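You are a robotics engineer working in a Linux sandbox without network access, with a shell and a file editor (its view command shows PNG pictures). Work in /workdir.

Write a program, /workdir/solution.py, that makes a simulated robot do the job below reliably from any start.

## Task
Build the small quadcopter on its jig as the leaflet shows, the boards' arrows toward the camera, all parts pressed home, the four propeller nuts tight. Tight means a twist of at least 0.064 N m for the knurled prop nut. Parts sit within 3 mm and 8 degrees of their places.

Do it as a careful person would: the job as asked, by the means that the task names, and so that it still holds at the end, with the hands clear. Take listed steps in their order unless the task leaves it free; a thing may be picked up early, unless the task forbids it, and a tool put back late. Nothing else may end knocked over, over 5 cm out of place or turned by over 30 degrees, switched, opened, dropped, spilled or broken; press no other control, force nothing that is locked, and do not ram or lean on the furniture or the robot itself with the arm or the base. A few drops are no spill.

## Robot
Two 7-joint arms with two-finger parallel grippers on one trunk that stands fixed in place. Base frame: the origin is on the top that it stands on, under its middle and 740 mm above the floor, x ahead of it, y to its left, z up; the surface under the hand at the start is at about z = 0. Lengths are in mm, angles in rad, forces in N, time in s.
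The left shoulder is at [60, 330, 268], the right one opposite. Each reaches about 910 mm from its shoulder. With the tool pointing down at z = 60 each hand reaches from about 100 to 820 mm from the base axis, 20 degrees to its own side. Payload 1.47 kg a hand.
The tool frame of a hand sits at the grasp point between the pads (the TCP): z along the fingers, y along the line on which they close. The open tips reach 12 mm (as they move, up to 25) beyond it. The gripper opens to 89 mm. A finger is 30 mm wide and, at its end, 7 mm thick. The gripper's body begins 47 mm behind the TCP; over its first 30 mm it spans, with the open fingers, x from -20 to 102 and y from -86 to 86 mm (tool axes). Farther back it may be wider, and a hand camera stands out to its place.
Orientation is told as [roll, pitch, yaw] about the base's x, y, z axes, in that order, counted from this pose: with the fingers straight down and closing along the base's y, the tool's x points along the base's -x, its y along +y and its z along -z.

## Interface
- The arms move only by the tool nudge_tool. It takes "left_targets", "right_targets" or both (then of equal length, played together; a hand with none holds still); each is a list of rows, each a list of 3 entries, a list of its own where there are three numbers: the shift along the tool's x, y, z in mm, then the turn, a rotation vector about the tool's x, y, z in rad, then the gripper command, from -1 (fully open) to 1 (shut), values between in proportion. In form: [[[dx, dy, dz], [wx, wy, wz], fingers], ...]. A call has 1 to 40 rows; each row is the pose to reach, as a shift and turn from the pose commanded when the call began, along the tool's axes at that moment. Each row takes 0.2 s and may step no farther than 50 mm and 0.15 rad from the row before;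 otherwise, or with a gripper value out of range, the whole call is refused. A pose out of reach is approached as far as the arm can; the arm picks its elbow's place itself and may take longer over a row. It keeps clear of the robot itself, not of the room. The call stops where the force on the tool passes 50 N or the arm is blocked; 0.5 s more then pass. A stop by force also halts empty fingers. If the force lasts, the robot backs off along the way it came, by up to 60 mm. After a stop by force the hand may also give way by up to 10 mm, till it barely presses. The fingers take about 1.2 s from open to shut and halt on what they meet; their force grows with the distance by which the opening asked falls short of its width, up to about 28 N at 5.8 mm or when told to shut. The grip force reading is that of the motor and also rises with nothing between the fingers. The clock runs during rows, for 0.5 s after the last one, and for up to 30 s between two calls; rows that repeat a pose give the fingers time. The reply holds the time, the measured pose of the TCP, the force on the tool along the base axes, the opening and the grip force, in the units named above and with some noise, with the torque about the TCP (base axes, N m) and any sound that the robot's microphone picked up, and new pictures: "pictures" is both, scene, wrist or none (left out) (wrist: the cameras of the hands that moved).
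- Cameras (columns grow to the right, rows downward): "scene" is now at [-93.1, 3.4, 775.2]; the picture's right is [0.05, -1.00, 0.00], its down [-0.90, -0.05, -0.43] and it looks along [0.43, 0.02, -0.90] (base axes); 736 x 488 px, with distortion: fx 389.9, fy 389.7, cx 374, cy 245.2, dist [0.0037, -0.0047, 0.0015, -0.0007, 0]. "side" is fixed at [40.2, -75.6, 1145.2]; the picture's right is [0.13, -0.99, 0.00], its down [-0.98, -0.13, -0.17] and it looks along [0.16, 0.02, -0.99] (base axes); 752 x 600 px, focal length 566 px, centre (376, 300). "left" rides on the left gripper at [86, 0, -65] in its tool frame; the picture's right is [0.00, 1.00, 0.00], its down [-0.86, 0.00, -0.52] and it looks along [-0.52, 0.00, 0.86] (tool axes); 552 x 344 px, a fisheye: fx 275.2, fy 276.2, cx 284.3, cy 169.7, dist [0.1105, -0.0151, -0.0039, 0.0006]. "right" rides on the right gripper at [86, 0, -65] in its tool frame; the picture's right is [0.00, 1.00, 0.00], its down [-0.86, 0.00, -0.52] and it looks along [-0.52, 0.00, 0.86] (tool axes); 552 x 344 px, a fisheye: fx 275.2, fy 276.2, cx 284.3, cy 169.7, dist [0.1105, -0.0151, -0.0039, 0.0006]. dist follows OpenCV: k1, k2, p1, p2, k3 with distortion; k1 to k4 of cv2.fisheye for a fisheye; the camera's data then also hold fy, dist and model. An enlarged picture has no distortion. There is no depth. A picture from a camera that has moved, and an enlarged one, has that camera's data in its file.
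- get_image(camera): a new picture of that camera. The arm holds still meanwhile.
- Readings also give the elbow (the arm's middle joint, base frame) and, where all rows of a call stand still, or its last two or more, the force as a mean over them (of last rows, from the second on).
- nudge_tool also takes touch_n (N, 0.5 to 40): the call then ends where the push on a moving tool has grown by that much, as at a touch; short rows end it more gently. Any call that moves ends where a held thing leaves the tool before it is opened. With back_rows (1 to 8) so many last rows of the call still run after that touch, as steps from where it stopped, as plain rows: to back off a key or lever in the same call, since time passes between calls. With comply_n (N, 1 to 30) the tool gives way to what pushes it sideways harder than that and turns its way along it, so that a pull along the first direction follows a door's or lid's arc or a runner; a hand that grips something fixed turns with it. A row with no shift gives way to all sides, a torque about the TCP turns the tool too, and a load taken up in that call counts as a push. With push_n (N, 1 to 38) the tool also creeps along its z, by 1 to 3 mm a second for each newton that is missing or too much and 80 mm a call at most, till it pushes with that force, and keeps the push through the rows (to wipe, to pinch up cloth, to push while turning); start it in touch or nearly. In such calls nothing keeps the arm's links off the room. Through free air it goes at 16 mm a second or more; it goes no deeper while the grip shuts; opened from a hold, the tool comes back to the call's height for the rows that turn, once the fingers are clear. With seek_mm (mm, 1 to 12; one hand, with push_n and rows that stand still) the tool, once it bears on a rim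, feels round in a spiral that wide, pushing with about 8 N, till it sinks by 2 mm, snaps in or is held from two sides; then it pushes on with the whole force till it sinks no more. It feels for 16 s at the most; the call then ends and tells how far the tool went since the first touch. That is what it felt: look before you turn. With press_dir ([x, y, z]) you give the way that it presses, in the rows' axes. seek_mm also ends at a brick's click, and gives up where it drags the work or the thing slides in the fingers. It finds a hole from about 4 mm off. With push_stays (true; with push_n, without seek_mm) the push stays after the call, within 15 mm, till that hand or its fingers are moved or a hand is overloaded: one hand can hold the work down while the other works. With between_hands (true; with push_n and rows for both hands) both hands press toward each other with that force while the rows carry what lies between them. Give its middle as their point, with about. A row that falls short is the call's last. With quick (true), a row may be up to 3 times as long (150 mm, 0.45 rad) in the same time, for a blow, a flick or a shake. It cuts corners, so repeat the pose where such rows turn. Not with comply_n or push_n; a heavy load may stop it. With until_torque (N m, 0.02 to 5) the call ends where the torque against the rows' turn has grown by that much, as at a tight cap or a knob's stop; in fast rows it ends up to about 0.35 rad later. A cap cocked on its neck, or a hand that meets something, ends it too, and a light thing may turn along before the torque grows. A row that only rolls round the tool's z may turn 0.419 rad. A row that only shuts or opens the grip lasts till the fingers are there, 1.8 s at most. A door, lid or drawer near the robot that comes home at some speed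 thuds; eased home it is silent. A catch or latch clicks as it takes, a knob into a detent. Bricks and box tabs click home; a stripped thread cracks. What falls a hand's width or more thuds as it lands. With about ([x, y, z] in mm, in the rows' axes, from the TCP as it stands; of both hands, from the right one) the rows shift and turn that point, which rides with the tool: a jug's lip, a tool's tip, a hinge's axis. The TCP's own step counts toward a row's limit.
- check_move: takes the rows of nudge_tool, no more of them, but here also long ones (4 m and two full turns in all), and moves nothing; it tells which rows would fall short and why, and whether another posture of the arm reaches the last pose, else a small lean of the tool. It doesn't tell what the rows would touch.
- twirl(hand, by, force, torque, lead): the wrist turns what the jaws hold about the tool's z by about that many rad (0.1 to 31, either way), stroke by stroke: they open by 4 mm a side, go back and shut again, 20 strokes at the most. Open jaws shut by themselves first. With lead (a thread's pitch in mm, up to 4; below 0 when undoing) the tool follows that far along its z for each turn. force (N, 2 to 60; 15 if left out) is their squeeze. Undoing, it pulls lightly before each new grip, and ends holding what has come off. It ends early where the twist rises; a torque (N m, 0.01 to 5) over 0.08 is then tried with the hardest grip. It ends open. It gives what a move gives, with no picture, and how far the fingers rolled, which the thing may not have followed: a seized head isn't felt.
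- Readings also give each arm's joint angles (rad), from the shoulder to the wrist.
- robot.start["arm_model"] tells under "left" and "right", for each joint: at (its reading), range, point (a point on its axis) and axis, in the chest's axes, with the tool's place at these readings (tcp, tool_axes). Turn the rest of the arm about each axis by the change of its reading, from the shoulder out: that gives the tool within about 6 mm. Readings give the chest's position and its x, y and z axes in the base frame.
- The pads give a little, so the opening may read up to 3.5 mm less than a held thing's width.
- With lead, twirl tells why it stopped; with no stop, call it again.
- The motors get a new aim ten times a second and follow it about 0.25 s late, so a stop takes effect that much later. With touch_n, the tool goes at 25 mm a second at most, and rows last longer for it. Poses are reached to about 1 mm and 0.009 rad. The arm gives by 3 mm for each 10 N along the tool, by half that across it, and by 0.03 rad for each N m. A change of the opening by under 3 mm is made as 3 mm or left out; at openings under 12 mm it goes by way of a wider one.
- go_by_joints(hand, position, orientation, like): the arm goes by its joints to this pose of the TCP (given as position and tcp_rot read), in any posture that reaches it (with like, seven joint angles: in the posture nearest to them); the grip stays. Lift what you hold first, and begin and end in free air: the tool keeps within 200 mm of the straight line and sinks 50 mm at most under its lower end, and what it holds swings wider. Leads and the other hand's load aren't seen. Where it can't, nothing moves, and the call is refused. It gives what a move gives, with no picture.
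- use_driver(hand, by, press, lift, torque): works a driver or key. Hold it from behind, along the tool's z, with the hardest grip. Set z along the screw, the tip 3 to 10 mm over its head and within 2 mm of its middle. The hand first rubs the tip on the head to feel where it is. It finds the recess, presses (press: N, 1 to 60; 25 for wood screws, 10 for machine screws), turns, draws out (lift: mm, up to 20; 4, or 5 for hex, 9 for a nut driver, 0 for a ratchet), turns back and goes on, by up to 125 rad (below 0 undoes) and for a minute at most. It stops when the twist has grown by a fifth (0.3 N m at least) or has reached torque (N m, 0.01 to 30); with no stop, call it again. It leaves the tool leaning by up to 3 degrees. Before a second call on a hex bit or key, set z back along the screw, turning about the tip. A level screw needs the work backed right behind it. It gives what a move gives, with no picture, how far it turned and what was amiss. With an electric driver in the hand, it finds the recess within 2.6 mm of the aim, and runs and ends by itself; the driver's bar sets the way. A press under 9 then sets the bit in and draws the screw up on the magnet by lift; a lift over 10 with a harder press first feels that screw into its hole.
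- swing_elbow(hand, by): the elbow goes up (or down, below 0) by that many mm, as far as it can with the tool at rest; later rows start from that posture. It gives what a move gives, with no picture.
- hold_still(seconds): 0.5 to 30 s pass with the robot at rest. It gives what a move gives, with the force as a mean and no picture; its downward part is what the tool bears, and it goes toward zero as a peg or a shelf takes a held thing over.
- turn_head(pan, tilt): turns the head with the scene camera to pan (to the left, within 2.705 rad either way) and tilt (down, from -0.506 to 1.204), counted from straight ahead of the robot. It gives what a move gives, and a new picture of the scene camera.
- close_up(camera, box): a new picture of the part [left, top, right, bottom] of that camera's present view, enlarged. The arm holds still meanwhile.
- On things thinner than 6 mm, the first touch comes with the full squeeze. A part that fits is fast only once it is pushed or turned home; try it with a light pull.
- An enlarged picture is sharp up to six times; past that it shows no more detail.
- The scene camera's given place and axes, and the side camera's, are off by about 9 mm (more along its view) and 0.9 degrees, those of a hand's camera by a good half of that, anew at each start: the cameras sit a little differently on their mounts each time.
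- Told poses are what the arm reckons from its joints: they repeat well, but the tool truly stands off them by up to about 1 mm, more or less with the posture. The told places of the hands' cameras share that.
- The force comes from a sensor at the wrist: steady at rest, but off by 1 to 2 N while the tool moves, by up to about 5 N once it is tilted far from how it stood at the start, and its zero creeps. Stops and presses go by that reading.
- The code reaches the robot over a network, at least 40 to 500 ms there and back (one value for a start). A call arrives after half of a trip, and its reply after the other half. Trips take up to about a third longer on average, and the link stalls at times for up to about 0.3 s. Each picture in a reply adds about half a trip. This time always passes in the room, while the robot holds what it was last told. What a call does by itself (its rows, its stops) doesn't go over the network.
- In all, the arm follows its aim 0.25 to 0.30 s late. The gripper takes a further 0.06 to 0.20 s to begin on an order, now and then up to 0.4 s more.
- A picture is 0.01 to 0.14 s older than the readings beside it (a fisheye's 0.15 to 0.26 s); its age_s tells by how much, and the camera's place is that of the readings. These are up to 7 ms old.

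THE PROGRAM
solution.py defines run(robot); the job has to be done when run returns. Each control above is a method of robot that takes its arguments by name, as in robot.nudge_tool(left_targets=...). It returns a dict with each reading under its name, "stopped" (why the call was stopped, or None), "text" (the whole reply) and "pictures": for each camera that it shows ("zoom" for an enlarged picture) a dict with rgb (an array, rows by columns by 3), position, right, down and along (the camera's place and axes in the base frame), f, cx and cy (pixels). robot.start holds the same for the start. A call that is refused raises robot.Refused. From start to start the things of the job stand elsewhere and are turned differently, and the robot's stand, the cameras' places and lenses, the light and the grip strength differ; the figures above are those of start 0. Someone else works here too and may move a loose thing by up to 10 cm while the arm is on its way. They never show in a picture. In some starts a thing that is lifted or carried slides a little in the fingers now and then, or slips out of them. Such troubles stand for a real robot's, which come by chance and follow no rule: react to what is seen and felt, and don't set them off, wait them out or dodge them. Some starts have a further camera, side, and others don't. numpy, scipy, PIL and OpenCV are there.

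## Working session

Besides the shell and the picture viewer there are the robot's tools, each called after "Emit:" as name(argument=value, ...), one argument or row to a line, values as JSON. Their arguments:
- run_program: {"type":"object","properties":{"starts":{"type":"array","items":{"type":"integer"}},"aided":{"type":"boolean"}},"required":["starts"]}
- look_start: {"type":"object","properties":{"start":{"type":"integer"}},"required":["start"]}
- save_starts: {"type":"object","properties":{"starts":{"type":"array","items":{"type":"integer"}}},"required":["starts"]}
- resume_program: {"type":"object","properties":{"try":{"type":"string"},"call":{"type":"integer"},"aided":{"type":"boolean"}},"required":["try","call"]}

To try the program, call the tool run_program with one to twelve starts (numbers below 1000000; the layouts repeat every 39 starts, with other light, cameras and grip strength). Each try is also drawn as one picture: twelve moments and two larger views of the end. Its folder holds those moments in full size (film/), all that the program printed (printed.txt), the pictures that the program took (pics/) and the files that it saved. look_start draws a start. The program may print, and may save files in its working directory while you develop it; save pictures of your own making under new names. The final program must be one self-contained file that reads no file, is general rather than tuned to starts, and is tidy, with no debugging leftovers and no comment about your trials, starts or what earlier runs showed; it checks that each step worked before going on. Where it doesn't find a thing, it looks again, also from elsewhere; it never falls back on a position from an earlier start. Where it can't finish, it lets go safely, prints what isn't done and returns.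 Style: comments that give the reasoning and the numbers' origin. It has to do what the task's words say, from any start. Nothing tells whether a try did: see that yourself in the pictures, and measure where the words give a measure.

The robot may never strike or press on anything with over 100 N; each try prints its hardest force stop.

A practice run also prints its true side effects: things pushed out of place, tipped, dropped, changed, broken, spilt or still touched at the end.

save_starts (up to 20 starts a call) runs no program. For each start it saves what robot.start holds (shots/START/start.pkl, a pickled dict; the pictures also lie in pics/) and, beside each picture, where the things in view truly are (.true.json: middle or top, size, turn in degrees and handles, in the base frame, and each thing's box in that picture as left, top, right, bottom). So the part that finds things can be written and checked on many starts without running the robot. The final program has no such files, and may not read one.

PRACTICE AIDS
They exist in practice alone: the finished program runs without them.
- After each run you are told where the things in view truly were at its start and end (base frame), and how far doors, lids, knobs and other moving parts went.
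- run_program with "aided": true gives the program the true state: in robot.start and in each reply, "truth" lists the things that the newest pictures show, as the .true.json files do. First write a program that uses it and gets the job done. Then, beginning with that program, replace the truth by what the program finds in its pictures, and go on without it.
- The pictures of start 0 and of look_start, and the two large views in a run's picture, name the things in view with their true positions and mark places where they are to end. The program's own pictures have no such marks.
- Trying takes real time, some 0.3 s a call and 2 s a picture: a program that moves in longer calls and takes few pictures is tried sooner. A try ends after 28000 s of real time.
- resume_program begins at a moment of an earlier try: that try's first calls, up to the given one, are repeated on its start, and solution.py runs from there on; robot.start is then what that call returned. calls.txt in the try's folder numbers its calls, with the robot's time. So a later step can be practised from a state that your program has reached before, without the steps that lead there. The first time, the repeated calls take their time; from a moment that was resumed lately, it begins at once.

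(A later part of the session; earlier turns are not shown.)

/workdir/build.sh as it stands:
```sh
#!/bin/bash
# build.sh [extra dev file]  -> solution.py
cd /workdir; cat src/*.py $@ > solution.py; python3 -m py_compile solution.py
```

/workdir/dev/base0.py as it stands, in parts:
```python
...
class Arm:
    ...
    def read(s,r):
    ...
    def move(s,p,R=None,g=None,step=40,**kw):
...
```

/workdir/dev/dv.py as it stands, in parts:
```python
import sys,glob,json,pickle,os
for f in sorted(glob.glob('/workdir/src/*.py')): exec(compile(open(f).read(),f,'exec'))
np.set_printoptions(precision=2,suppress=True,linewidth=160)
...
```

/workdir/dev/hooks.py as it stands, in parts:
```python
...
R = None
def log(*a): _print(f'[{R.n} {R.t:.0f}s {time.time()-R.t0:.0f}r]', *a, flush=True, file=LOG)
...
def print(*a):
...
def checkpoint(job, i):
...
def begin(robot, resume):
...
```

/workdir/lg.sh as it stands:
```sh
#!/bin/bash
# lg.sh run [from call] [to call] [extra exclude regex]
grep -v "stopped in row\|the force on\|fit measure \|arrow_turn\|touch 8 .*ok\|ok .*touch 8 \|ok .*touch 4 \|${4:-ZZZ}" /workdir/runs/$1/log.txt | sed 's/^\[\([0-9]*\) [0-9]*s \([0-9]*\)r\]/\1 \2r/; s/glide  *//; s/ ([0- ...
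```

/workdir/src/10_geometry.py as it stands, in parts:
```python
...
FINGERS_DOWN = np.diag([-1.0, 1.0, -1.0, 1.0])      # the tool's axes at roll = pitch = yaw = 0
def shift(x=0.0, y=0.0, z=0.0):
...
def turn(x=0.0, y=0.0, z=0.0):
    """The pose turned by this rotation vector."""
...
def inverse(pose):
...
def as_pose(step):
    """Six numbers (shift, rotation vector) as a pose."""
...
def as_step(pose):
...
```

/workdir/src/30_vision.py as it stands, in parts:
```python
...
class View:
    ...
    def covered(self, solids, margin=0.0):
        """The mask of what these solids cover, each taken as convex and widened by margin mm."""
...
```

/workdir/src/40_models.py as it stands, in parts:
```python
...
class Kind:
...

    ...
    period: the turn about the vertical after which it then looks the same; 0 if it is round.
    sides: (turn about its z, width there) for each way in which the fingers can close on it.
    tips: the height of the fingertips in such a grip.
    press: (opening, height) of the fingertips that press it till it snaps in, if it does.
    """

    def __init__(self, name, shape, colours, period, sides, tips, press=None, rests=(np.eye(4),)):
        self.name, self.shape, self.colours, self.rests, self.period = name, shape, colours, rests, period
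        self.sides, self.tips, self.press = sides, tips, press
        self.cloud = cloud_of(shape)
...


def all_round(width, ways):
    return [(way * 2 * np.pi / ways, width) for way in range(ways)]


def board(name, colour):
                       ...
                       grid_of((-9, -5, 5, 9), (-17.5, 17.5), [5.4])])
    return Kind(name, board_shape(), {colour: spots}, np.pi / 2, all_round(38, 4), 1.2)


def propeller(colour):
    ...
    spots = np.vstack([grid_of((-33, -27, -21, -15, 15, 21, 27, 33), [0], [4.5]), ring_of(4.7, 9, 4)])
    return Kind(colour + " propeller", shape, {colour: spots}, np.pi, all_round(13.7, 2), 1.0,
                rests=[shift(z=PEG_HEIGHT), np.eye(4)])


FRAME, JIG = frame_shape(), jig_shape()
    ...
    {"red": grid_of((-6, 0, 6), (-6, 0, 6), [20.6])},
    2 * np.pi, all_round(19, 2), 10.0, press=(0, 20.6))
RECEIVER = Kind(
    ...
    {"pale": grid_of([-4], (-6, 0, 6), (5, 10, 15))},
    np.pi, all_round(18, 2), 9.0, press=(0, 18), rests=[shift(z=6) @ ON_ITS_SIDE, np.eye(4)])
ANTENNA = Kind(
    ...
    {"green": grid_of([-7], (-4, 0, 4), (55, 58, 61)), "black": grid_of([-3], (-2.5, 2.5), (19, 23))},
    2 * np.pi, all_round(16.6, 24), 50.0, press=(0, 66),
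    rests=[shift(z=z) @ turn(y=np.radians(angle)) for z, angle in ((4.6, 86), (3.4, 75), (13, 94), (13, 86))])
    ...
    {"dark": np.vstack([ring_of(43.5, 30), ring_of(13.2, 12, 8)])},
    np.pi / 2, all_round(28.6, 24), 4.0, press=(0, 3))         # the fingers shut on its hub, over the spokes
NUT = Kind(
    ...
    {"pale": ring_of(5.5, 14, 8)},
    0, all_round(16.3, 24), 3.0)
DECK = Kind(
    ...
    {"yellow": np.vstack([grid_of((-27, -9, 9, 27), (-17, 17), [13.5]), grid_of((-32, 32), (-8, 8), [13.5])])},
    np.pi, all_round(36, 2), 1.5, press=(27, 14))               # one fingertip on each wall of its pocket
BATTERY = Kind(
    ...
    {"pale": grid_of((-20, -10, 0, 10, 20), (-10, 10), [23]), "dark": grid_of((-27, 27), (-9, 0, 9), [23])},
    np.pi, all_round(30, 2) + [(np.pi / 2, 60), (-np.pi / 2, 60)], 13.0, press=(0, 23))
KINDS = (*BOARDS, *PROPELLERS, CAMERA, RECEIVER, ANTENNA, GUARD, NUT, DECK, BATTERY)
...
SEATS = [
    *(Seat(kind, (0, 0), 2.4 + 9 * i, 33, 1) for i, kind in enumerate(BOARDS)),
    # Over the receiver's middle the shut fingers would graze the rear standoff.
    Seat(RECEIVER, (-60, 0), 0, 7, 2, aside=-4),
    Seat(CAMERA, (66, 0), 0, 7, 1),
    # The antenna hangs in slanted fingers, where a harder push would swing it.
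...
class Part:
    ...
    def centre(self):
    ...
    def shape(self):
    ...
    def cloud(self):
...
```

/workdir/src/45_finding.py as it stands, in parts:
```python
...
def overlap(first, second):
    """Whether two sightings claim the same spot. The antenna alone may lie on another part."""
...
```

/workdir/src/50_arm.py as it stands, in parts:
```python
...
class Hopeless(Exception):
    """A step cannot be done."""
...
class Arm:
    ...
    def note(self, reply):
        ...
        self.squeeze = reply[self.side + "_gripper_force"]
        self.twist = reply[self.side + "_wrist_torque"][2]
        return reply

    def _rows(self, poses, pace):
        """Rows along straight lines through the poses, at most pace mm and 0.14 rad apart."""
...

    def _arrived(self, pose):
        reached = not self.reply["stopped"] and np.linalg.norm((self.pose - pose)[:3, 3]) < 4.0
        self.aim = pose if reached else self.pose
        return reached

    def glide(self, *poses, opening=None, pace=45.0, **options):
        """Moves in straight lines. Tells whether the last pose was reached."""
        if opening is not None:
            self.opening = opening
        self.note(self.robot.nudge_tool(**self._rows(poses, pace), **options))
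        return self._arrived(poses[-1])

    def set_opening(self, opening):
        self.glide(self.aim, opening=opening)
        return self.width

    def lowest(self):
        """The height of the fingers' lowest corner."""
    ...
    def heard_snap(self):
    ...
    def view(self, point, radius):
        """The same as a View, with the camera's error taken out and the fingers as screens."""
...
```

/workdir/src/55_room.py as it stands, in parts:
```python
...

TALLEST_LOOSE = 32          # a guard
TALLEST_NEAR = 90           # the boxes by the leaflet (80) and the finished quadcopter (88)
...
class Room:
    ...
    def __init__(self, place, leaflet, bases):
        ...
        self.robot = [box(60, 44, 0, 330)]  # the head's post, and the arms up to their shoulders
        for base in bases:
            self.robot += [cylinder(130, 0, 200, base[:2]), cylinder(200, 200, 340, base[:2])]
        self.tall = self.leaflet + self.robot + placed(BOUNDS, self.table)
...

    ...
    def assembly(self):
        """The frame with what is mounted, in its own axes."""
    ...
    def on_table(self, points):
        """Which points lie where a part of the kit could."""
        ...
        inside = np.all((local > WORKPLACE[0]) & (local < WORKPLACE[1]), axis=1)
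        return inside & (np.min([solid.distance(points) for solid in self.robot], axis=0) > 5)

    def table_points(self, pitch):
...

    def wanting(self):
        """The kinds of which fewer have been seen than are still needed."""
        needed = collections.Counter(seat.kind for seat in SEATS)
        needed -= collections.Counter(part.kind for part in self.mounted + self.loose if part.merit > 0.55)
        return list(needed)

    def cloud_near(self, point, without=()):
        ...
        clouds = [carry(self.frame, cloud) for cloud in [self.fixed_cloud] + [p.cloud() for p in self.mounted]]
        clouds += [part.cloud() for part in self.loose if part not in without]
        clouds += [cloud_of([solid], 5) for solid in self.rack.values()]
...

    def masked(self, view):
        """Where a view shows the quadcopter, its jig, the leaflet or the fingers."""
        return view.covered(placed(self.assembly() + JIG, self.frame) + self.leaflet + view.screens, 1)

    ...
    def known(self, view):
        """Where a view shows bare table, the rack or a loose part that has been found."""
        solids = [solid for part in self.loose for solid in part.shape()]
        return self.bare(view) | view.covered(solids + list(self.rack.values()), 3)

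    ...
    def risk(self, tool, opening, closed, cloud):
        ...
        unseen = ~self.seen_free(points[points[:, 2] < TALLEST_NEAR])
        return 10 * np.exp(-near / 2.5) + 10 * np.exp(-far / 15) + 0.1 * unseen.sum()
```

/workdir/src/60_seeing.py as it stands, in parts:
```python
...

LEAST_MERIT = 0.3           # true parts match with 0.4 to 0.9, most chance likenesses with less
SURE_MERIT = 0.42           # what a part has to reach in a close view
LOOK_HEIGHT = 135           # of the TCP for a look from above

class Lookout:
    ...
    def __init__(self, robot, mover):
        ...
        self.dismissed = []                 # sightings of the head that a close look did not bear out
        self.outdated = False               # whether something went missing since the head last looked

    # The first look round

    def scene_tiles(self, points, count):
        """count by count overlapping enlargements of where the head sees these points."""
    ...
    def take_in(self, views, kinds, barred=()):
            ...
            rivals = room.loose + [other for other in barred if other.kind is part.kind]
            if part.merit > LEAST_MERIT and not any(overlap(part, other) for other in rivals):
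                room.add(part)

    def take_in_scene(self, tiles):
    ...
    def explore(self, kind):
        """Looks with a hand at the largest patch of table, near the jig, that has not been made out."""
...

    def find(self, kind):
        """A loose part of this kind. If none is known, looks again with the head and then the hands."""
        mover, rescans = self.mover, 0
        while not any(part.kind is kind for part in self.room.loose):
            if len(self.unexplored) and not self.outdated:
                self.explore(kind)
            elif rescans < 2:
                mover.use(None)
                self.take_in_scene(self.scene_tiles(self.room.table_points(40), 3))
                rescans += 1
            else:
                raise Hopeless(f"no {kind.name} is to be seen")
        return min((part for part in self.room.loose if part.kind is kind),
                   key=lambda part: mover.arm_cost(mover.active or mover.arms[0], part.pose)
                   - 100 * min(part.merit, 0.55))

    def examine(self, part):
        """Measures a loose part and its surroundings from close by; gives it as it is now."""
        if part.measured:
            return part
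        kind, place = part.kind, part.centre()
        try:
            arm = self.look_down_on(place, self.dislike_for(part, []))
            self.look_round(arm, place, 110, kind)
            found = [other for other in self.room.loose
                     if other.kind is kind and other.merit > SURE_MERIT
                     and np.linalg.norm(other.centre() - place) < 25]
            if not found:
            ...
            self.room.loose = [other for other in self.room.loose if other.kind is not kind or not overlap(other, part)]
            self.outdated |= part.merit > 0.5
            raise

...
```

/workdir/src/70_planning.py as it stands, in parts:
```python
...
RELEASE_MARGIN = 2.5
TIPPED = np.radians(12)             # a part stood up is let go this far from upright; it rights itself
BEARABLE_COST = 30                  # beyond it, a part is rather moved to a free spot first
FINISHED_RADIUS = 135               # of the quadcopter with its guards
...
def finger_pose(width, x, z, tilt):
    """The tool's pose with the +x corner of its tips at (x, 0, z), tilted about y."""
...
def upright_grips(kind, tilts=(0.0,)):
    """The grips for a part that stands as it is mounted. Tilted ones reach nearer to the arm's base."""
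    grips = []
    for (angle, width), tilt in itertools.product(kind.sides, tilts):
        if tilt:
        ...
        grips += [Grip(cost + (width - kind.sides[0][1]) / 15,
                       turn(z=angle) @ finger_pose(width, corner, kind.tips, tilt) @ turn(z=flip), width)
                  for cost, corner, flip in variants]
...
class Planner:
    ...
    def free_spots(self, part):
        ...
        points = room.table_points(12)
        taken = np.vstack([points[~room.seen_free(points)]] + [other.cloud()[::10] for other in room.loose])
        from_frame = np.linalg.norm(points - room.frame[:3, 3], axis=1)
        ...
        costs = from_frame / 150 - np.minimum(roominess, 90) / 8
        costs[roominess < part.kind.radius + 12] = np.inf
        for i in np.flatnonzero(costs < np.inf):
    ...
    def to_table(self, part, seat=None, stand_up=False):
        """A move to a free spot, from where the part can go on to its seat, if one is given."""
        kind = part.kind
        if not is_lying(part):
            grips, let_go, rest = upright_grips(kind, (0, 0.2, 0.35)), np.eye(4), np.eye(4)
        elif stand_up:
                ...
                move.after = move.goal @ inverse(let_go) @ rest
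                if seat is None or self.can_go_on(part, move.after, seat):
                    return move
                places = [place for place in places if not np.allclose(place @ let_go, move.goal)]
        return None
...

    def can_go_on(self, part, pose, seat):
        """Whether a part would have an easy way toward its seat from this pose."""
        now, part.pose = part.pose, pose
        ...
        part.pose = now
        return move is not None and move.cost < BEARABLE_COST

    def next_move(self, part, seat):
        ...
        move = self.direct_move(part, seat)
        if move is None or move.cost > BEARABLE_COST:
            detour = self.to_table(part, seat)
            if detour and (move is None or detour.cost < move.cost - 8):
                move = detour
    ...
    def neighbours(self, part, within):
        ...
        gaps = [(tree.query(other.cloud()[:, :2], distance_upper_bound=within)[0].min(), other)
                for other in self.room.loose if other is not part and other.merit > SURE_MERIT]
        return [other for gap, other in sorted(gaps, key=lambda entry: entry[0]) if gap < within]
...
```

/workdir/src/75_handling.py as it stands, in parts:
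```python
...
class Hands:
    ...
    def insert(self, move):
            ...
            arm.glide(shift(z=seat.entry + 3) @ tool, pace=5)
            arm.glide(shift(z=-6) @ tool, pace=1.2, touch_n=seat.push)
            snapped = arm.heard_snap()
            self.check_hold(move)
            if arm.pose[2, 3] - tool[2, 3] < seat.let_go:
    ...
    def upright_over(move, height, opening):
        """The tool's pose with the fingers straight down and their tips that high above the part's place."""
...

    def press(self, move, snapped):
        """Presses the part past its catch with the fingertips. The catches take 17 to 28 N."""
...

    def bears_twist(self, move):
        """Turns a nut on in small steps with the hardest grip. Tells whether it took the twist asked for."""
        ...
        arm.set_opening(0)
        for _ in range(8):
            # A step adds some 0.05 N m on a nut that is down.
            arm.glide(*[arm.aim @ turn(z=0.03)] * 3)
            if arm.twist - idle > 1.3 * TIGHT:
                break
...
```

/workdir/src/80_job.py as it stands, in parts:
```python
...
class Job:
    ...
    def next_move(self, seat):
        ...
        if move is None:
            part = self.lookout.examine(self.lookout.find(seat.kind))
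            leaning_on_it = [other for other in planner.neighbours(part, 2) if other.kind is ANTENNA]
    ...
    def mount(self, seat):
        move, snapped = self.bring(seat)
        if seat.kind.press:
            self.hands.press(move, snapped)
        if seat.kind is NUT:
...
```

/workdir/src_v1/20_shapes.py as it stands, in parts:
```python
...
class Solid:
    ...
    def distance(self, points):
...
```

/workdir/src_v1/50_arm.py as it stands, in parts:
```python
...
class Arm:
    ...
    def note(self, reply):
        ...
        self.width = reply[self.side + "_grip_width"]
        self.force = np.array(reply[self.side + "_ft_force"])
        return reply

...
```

```bash
cd /workdir && ./lg.sh 013_start12 118 146; W=900 ./lg.sh 013_start0 22 22 | grep take_in; grep -h 'would fall' runs/013_start0/log.txt | sort | uniq | cut -c1-420 | head -3; grep -rh -i 'short' runs/00*/printed.txt runs/01[012]*/printed.txt | grep -v 'would fall' | cut -c1-330 | head -5; grep -rh 'would fall' runs/00*/printed.txt | cut -c1-400 | sed 's/[0-9.]\+/N/g' | sort | uniq -c | sort -rn | head -8
```

```text
118 340r next_move left spee[-118,-150,4]77 cost 9.3 w 38 margin 5.0 lean 0.00->0.00 goal [294.12 -36.64 23.78] seat
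122 345r fit pick 0.89 [-0.3 -0.63 0.34 -0.04 0.06 -0.02] colour 1.00
126 353r pick width 37.9 force 27.9
130 367r fit measure_grip 0.78 [ 0.27 -0.08 0.39 -0.06 -0.06 0.06] colour 1.00
130 367r fit align 0.91 [-0.21 0.12 0.21 -0.01 -0.01 0.07] 
132 375r stop touch 14 off [ 0.22 -0.12 34.8 ] F [0.2, 1.4, 0.1] w 37.9 sq 28.0
132 375r >>>> The speed control board did not go down; leading it on anew.
134 379r fit measure_grip 0.79 [-0.09 -0.03 0.66 -0.02 -0.03 0.04] colour 1.00
134 379r fit align 0.92 [-0.13 0.19 -0.33 -0.01 -0.01 0.2 ] 
136 394r stop touch 14 off [0.18 0.48 5.49] F [-0.2, 0.2, 0.6] w 37.9 sq 27.8
139 400r fit height_on_seat 0.93 [-0.03 -0.54 0.06 -0.12 0.08 0.17] colour 0.73
143 414r stop touch 36 off [-0.19 -0.92 19.53] F [0.2, -0.5, 0.7] w 33.6 sq 27.7
145 416r ==== step 1 flight control board at x 0, y 0 of the frame
22 64r take_in_scene ante[417,-427,12]51 ante[383,-449,7]32 batt[392,-120,12]85 batt[681,401,12]39 came[277,144,10]79 deck[570,239,7]88 flig[68,-219,4]73 guar[434,322,15]85 guar[448,196,15]84 guar[177,169,15]77 guar[290,371,15]68 nut[119,-196,7]87 nut[253,-156,7]86 nut[276,-214,7]85 nut[201,43,7]84 oran[369,-202,20]84 oran[388,-349,20]78 rece[207,-15,6]91 rece[345,-477,6]52 rece[-5,-346,9]47 rece[21,-43,9]46 rece[-3,-43,9]44 rece[90,20,6]42 rece[90,-21,6]40 rece[377,-505,6]37 rece[-19,-329,9]36 rece[60,512,6]34 rece[502,-230,9]31 rece[359,492,6]31 spee[62,-87,4]56 teal[375,-251,20]77 teal[381,-300,20]76 vide[183,-184,4]76
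[28 55s 92r] left hand would fall short: row 1 (row 1: the arm would meet the robot's body; short by 37.0 mm and 0.0 rad; no clear posture reaches the last pose from here)
[34 66s 108r] left hand would fall short: row 1 (row 1: the arm would meet the robot's body; short by 37.0 mm and 0.0 rad; no clear posture reaches the last pose from here)
[51 100s 159r] right hand would fall short: row 1 (row 1: the arm would meet the robot's body; short by 37.0 mm and 0.0 rad; no clear posture reaches the last pose from here)
0 0.15 0 True [ 1.05 -0.62  0.    2.83 -0.    0.94 -0.15] [ 1.04 -0.62  0.    2.83 -0.    0.94 -0.15] : row 2 (row 2: the arm would meet the robot's body; short by 125.0 mm and 0.0 rad; no clear posture reaches the last pose from here) 2.0
0 0.15 0.2 True [ 1.07 -0.43  0.    2.66 -0.03  1.11 -0.11] [ 1.04 -0.43  0.03  2.66 -0.02  1.1  -0.12] : row 2 (row 2: joint 4 at its end (1 is at the shoulder); short by 70.0 mm and 0.0 rad; no clear posture reaches the last pose from here) 0.8
0 0.15 0.35 True [ 1.08 -0.29  0.    2.54 -0.04  1.24 -0.1 ] [ 1.03 -0.29  0.04  2.54 -0.03  1.23 -0.11] : row 2 (row 2: the arm would meet the robot's body; short by 29.0 mm and 0.0 rad; no clear posture reaches the last pose from here) 0.8
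0 0.15 0.5 True [ 1.09 -0.15  0.    2.42 -0.05  1.36 -0.08] [ 1.03 -0.14  0.06  2.42 -0.05  1.36 -0.09] : row 2 (row 2: the arm would meet the robot's body; short by 28.0 mm and 0.0 rad; no clear posture reaches the last pose from here) 0.9
0 0.78 0 True [ 1.05 -0.62  0.    2.83 -0.    0.94 -0.78] [ 1.04 -0.62  0.01  2.83  0.01  0.94 -0.79] : row 2 (row 2: the arm would meet the robot's body; short by 126.0 mm and 0.0 rad; no clear posture reaches the last pose from here) 1.6
      3     {'stopped': None, 'text': 'left hand would fall short: row N, N (row N: the arm would meet the other arm; short by N mm and N rad; no clear posture reaches the last pose from here)', 'left hand would fall short': 'row N, N (row N: the arm would meet the other arm; short by N mm and N rad; no clear posture reaches the last pose from here)', 'pictures': {}}
      2     {'stopped': None, 'text': "right hand would fall short: row N, N (row N: the arm would meet the robot's body; short by N mm and N rad; no clear posture reaches the last pose from here)", 'right hand would fall short': "row N, N (row N: the arm would meet the robot's body; short by N mm and N rad; no clear posture reaches the last pose from here)", 'pictures': {}}
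      1     {'stopped': None, 'text': 'right hand would fall short: row N, N (row N: joint N, N at its end (N is at the shoulder); short by N mm and N rad; no clear posture reaches the last pose from here)', 'right hand would fall short': 'row N, N (row N: joint N, N at its end (N is at the shoulder); short by N mm and N rad; no clear posture reaches the last pose from here)', 'pictures': {}
      1     {'stopped': None, 'text': 'right hand would fall short: row N, N (row N: joint N, N at its end (N is at the shoulder); short by N mm and N rad; another posture of the arm reaches the last pose)', 'right hand would fall short': 'row N, N (row N: joint N, N at its end (N is at the shoulder); short by N mm and N rad; another posture of the arm reaches the last pose)', 'pictures': {}
      1     {'stopped': None, 'text': 'left hand would fall short: row N, N (row N: joint N at its end (N is at the shoulder); short by N mm and N rad; no clear posture reaches the last pose from here; it does with the tool turned by [-N, -N, N] rad about the base axes)', 'left hand would fall short': 'row N, N (row N: joint N at its end (N is at the shoulder); short by N mm and N ra
      1     {'stopped': None, 'text': "right hand would fall short: row N, N (row N: the arm would meet the robot's body; short by N mm and N rad; no clear posture reaches the last pose from here; it does with the tool turned by [-N, -N, N] rad about the base axes)", 'right hand would fall short': "row N, N (row N: the arm would meet the robot's body; short by N mm and N rad; no cl
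```

```bash
cd /workdir && ls runs/013_start12/dbg | grep -v pkl | sed -n '1,200p' | tr '\n' ' ' | cut -c1-900; python3 mont.py v/a.png 4 runs/013_start12/dbg/0130_measure_grip.jpg runs/013_start12/dbg/0130_align.jpg runs/013_start12/dbg/0134_measure_grip.jpg runs/013_start12/dbg/0134_align.jpg runs/013_start0/dbg/0210_height_on_seat.jpg runs/013_start0/dbg/0219_measure.jpg runs/013_start0/dbg/0264_pick.jpg runs/013_start0/dbg/0708_pick.jpg; cat mont.py
```

```text
0022_survey.jpg 0028_measure.jpg 0043_pick.jpg 0060_measure.jpg 0064_pick.jpg 0070_measure.jpg 0073_measure.jpg 0077_pick.jpg 0087_measure_grip.jpg 0096_measure.jpg 0102_pick.jpg 0110_measure_grip.jpg 0118_measure.jpg 0122_pick.jpg 0130_align.jpg 0130_measure_grip.jpg 0134_align.jpg 0134_measure_grip.jpg 0139_height_on_seat.jpg 0172_measure.jpg 0175_measure.jpg 0178_measure.jpg 0181_measure.jpg 0184_measure.jpg 0187_measure.jpg 0190_measure.jpg 0193_measure.jpg 0196_measure.jpg 0199_measure.jpg 0202_measure.jpg 0205_measure.jpg 0208_measure.jpg 0211_measure.jpg 0214_measure.jpg 0217_measure.jpg 0220_measure.jpg 0223_measure.jpg 0226_measure.jpg 0229_measure.jpg 
import sys,cv2,numpy as np
out,cols=sys.argv[1],int(sys.argv[2])
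ims=[cv2.imread(f) for f in sys.argv[3:]]
h=max(i.shape[0] for i in ims); w=max(i.shape[1] for i in ims)
o=[]
for f,i in zip(sys.argv[3:],ims):
    c=np.zeros((h,w,3),np.uint8); c[:i.shape[0],:i.shape[1]]=i; cv2.putText(c,f.split('/')[-1][:-4],(4,14),0,.45,(0,255,255),1); o.append(c)
while len(o)%cols: o.append(o[0]*0)
cv2.imwrite(out,np.vstack([np.hstack(o[i:i+cols]) for i in range(0,len(o),cols)]))
```

```bash
cd /workdir && python3 - <<'EOF'
import cv2
im=cv2.imread('v/a.png'); cv2.imwrite('v/a.png',cv2.resize(im,None,fx=.7,fy=.7,interpolation=cv2.INTER_AREA)); print(im.shape)
EOF
```

```text
(1104, 2208, 3)
```

View /workdir/v/a.png

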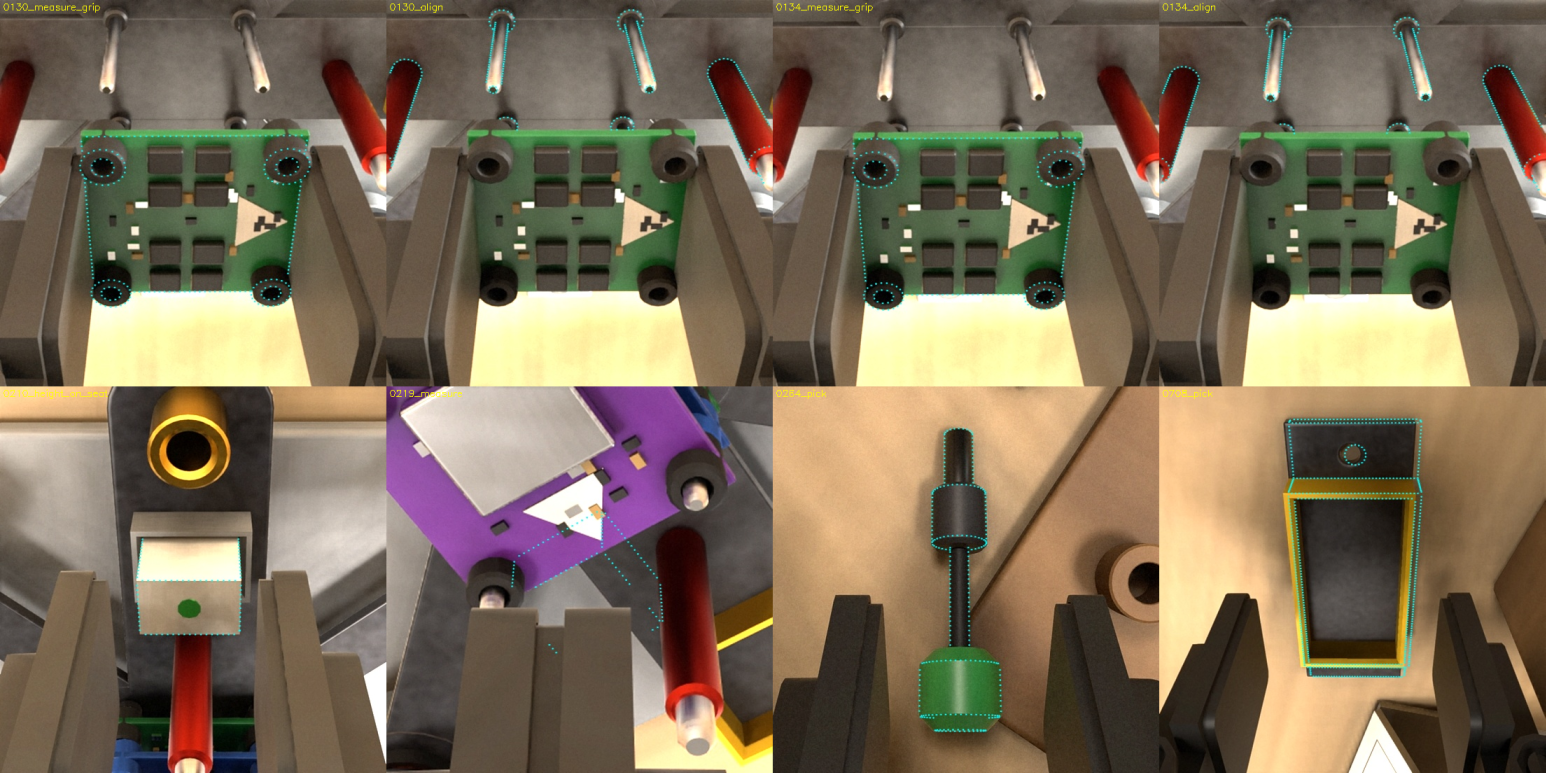

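```bash
cd /workdir
python3 - <<'EOF'
def sub(path, *pairs):
    p='/workdir/src/'+path; s=open(p).read()
    for a,b in pairs:
        assert s.count(a)==1, (path, s.count(a), a)
        s=s.replace(a,b)
    open(p,'w').write(s)
open('/workdir/sub.py','w').write('''def sub(path, *pairs):
    p='/workdir/'+(path if '/' in path else 'src/'+path); s=open(p).read()
    for a,b in pairs:
        assert s.count(a)==1, (path, s.count(a), a)
        s=s.replace(a,b)
    open(p,'w').write(s)
''')
sub('40_models.py',
('''    sides: (turn about its z, width there) for each way in which the fingers can close on it.
    tips: the height of the fingertips in such a grip.
''','''    sides: (turn about its z, width, height of the fingertips) for each way to close the fingers on it.
'''),
("period, sides, tips, press=None","period, sides, press=None"),
("self.sides, self.tips, self.press = sides, tips, press","self.sides, self.press = sides, press"),
('''def all_round(width, ways):
    return [(way * 2 * np.pi / ways, width) for way in range(ways)]''','''def all_round(ways, width, tips, first=0.0):
    return [(first + way * 2 * np.pi / ways, width, tips) for way in range(ways)]'''),
("all_round(38, 4), 1.2)","all_round(4, 38, 1.2))"),
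("all_round(13.7, 2), 1.0,","all_round(2, 13.7, 1.0),"),
("all_round(19, 2), 10.0,","all_round(2, 19, 10.0),"),
("all_round(18, 2), 9.0,","all_round(2, 18, 9.0),"),
("all_round(16.6, 24), 50.0,","all_round(24, 16.6, 50.0),"),
("all_round(28.6, 24), 4.0, press=(0, 3))         #","all_round(24, 28.6, 4.0), press=(0, 3))         #"),
("all_round(16.3, 24), 3.0)","all_round(24, 16.3, 3.0))"),
("np.pi, all_round(36, 2), 1.5, press=(27, 14))               #","np.pi, all_round(2, 36, 1.5) + all_round(2, 66, 5.0, np.pi / 2),\n    press=(27, 14))                                             #"),
("all_round(30, 2) + [(np.pi / 2, 60), (-np.pi / 2, 60)], 13.0,","all_round(2, 30, 13.0) + all_round(2, 60, 13.0, np.pi / 2),"),
)
sub('50_arm.py',
('''        self.twist = reply''','''        self.force = np.array(reply[self.side + "_ft_force"])
        self.twist = reply'''),
('''    def _arrived(self, pose):
        reached = not self.reply["stopped"] and np.linalg.norm((self.pose - pose)[:3, 3]) < 4.0
        self.aim = pose if reached else self.pose
        return reached
''','''    def _arrived(self, pose):
        """Tells whether a move reached the pose, and works out what is commanded now.

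        A stop leaves that on the move's line. An arm that presses stands off it, by up to 0.7 mm
        for each newton; one that is off without pressing has fallen short and stays where it is.
        """
        line, way = (pose - self.aim)[:3, 3], (self.pose - self.aim)[:3, 3]
        if self.reply["stopped"]:
            pose = self.aim @ as_pose(as_step(inverse(self.aim) @ pose) * (way @ line) / max(line @ line, 1.0))
        off = as_step(inverse(pose) @ self.pose)
        give = 0.0 if self.reply["stopped"] else np.linalg.norm(self.force)
        near = np.linalg.norm(off[:3]) < 3 + 0.8 * give and np.linalg.norm(off[3:]) < 0.03 + 0.003 * give
        self.aim = pose if near else self.pose
        return near and not self.reply["stopped"]
'''))
sub('55_room.py',
('''        for base in bases:
            self.robot += [''','''        self.plinths = [box(50, 36, 0, 268)]  # what of it surely blocks the sight
        for base in bases:
            self.plinths += [cylinder(126, 0, 10, base[:2]), cylinder(90, 0, 200, base[:2])]
            self.robot += ['''),
('''        return inside & (np.min([solid.distance(points) for solid in self.robot], axis=0) > 5)
''','''        solids = self.robot + placed(JIG[:1], self.frame)
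        return inside & (np.min([solid.distance(points * [1, 1, 0] + [0, 0, 4]) for solid in solids], axis=0) > 5)
'''),
('''    def wanting(self):
        """The kinds of which fewer have been seen than are still needed."""
        needed = collections.Counter(seat.kind for seat in SEATS)
        needed -= collections.Counter(part.kind for part in self.mounted + self.loose if part.merit > 0.55)
        return list(needed)
''','''    def needed(self, kind):
        return sum(seat.kind is kind for seat in SEATS) - sum(part.kind is kind for part in self.mounted)

    def wanting(self):
        """The kinds of which fewer have been seen for sure than are still needed."""
        return [kind for kind in KINDS
                if sum(part.kind is kind and part.merit > SURE_MERIT for part in self.loose) < self.needed(kind)]

    def likely(self):
        """The loose parts, without the doubtful sightings that exceed the number still needed."""
        return [part for part in self.loose if part.merit > SURE_MERIT or self.needed(part.kind) > sum(
            other.kind is part.kind and other.merit > part.merit for other in self.loose)]
'''),
("for part in self.loose if part not in without]","for part in self.likely() if part not in without]"),
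('''its jig, the leaflet or the fingers."""
        return view.covered(placed(self.assembly() + JIG, self.frame) + self.leaflet + view.screens, 1)''',
'''its jig, the leaflet or the robot."""
        return view.covered(placed(self.assembly() + JIG, self.frame) + self.leaflet + self.plinths + view.screens, 1)'''),
("solids = [solid for part in self.loose for solid in part.shape()]","solids = [solid for part in self.likely() for solid in part.shape()]"),
("0.1 * unseen.sum()","0.25 * unseen.sum()"),
('''TALLEST_LOOSE = 32 ''','''# In a close view true parts match with 0.5 to 0.9, from the head with 0.4 and more.
# Chance likenesses seldom reach 0.45.
LEAST_MERIT, FAIR_MERIT, SURE_MERIT = 0.3, 0.42, 0.55
TALLEST_LOOSE = 32 '''),
)
sub('60_seeing.py',
('''LEAST_MERIT = 0.3           # true parts match with 0.4 to 0.9, most chance likenesses with less
SURE_MERIT = 0.42           # what a part has to reach in a close view
''',''),
("other.merit > SURE_MERIT","other.merit > FAIR_MERIT"),
('''        self.outdated = False               # whether something went missing since the head last looked
''',''),
('''        self.outdated = False

''','''
'''),
('''            self.outdated |= part.merit > 0.5
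''',''),
('''            if part.merit > LEAST_MERIT and not any(overlap(part, other) for other in rivals):
''','''            if (part.merit > LEAST_MERIT and room.on_table(part.centre()[None])[0]
                    and not any(overlap(part, other) for other in rivals)):
'''),
)
s=open('/workdir/src/60_seeing.py').read()
a=s.index('    def find(self, kind):'); b=s.index('    def examine(self, part):')
s=s[:a]+'''    def find(self, kind):
        """A loose part of this kind, measured.

        If none is known, the head looks again. Then come the doubtful sightings, and the patches
        of the table that the head cannot make out; and all that once more.
        """
        mover, scans = self.mover, 0
        for _ in range(80):
            known = [part for part in self.room.loose if part.kind is kind and (scans or part.merit > FAIR_MERIT)]
            if known:
                try:
                    return self.examine(min(known, key=lambda part: mover.arm_cost(mover.active or mover.arms[0], part.pose)
                                            - 100 * min(part.merit, SURE_MERIT)))
                except Trouble as trouble:
                    print(f"Looking on: {trouble}.")
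            elif scans and len(self.unexplored):
                self.explore(kind)
            elif scans < 2:
                self.dismissed = [] if scans else self.dismissed
                mover.use(None)
                self.take_in_scene(self.scene_tiles(self.room.table_points(40), 3))
                scans += 1
            else:
                break
        raise Hopeless(f"no {kind.name} is to be seen")

'''+s[b:]
open('/workdir/src/60_seeing.py','w').write(s)
sub('70_planning.py',
("BEARABLE_COST = 30                  # beyond it, a part is rather moved to a free spot first",
 "EASY_COST = 14                      # beyond it, a way round by a free spot of the table is weighed too"),
("for (angle, width), tilt in","for (angle, width, tips), tilt in"),
("finger_pose(width, corner, kind.tips, tilt)","finger_pose(width, corner, tips, tilt)"),
("upright_grips(kind, (0, 0.2, 0.35))","upright_grips(kind, (0, 0.2, 0.35, 0.5, 0.65))"),
("[other.cloud()[::10] for other in room.loose]","[other.cloud()[::10] for other in room.likely()]"),
("costs[roominess < part.kind.radius + 12] = np.inf","# Beside and behind the head's post the arms hardly get through.\n        costs[(roominess < part.kind.radius + 12) | (points[:, 0] < 140)] = np.inf"),
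('''                if seat is None or self.can_go_on(part, move.after, seat):
                    return move
''','''                onward = self.cost_from(part, move.after, seat) if seat else 0
                if onward < 2 * EASY_COST:
                    move.cost += onward
                    return move
'''),
('''        """A move to a free spot, from where the part can go on to its seat, if one is given."""''',
 '''        """A move to a free spot. With a seat, the part can go on from there, which counts in the cost."""'''),
('''    def can_go_on(self, part, pose, seat):
        """Whether a part would have an easy way toward its seat from this pose."""''','''    def cost_from(self, part, pose, seat):
        """What the way to its seat would cost if the part lay at this pose."""'''),
("return move is not None and move.cost < BEARABLE_COST","return move.cost if move else np.inf"),
("move.cost > BEARABLE_COST:","move.cost > EASY_COST:"),
("detour.cost < move.cost - 8","detour.cost < move.cost - 6"),
("for other in self.room.loose if other is not part and other.merit > SURE_MERIT]","for other in self.room.likely() if other is not part and self.room.needed(other.kind)]"),
)
sub('80_job.py',("self.lookout.examine(self.lookout.find(seat.kind))","self.lookout.find(seat.kind)"),
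("        if seat.kind.press:\n            self.hands.press(move, snapped)","        if seat.kind.press and not snapped:\n            self.hands.press(move)"))
s=open('/workdir/src/75_handling.py').read()
a=s.index('    def press(self, move, snapped):'); b=s.index('    def bears_twist')
s=s[:a]+'''    def press(self, move):
        """Presses the part with the fingertips, harder step by step, till it snaps past its catch.

        The catches take 17 to 28 N. The arm gives on a slant, so each step takes back the drift.
        """
        arm, (opening, height) = move.arm, move.kind.press
        home = self.upright_over(move, height, opening)
        arm.glide(shift(z=max(11, arm.lowest() - move.goal[2, 3] - height)) @ home, pace=15)
        arm.glide(shift(z=5.5) @ home, pace=5)
        arm.set_opening(opening)
        idle, aim = arm.force, home
        for _ in range(12):
            push = arm.force - idle
            aim = shift(*(home - arm.pose)[:2, 3] + 0.15 * push[:2], -np.clip((40 - push[2]) / 5, 1.5, 3.5)) @ aim
            arm.glide(aim, pace=1.5)
            snapped, left = arm.heard_snap(), arm.pose[2, 3] - home[2, 3]
            if snapped or arm.reply["stopped"] or (arm.force - idle)[2] > 36 or left < -5:
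                break
        arm.glide(shift(z=left) @ home, pace=4)
        if arm.width > opening + 5:
            arm.set_opening(move.width + 2 * RELEASE_MARGIN)
        arm.glide(shift(z=12) @ home, pace=5)
        if not snapped and abs(left) > 3:
            raise Hopeless(f"the {move.kind.name} cannot be pressed home")

'''+s[b:]
open('/workdir/src/75_handling.py','w').write(s)
sub('75_handling.py',
('''        for _ in range(8):
            # A step adds some 0.05 N m on a nut that is down.
            arm.glide(*[arm.aim @ turn(z=0.03)] * 3)
''','''        for _ in range(16):
            # A step adds 0.02 to 0.1 N m on a nut that is down.
            arm.glide(*[arm.aim @ turn(z=0.012)] * 3)
'''),
('''            arm.glide(shift(z=-6) @ tool, pace=1.2, touch_n=seat.push)
            snapped = arm.heard_snap()
''','''            # The arm gives under the push, so the aim lies deeper.
            if arm.glide(shift(z=-2 - 0.7 * seat.push) @ tool, pace=1.2, touch_n=seat.push):
                arm.glide(shift(z=arm.pose[2, 3] - tool[2, 3]) @ tool, pace=4)
            snapped = arm.heard_snap()
'''))
EOF
cat > dev/exp7.py <<'EOF'
# survey only; on start 0 also probe the robot's own keep-out round the post
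def run(robot):
    job, _ = begin(robot, None); checkpoint(job, 0)
    if START != 0: return
    mover = job.mover; out = []
    for arm in mover.arms[1:]:
        mover.use(arm)
        for yaw in (np.pi, np.pi / 2 + .3, -np.pi / 2 - .3):
            here = shift(260, -60, 130) @ turn(z=yaw + np.pi) @ FINGERS_DOWN
            try: mover.travel(arm, here)
            except Trouble as t: log('no', yaw, t); continue
            for az in (-90, -60, -30, 0, 30, 60):
                res = []
                for r in (80, 95, 110, 125, 140, 160):
                    at = shift(r * np.cos(np.radians(az)), r * np.sin(np.radians(az)), 0) @ turn(z=yaw + np.pi) @ FINGERS_DOWN
                    t = R._r.check_move(**arm._rows([shift(260, 0, 130) @ turn(z=yaw + np.pi) @ FINGERS_DOWN, shift(z=130) @ at, shift(z=26) @ at], 1000))['text']
                    res.append('ok' if 'fall short' not in t else t.split('fall short: ')[1].replace('the arm would meet the', '').replace('no clear posture reaches the last pose from here', 'NO').replace(' mm and 0.0 rad', '')[:48])
                log(f'yaw {yaw:.1f} az {az}', res)
        arm.glide(shift(700, 0, 0) @ arm.aim) if False else None
        far = shift(0, -330, 0) @ shift(200, -120, 400) @ FINGERS_DOWN
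    mover.travel(arm, shift(300, -330, 300) @ FINGERS_DOWN)
    arm.glide(shift(100, -330, 300) @ FINGERS_DOWN); log(arm.reply['stopped'], arm.reply['text'][-500:])
EOF
./build.sh dev/hooks.py dev/exp7.py && echo ok
```

```text
ok
```

```bash
cd /workdir && sed -i 's/START != 0/START != 39/' dev/exp7.py && ./build.sh dev/hooks.py dev/exp7.py
```

```text
(no output)
```

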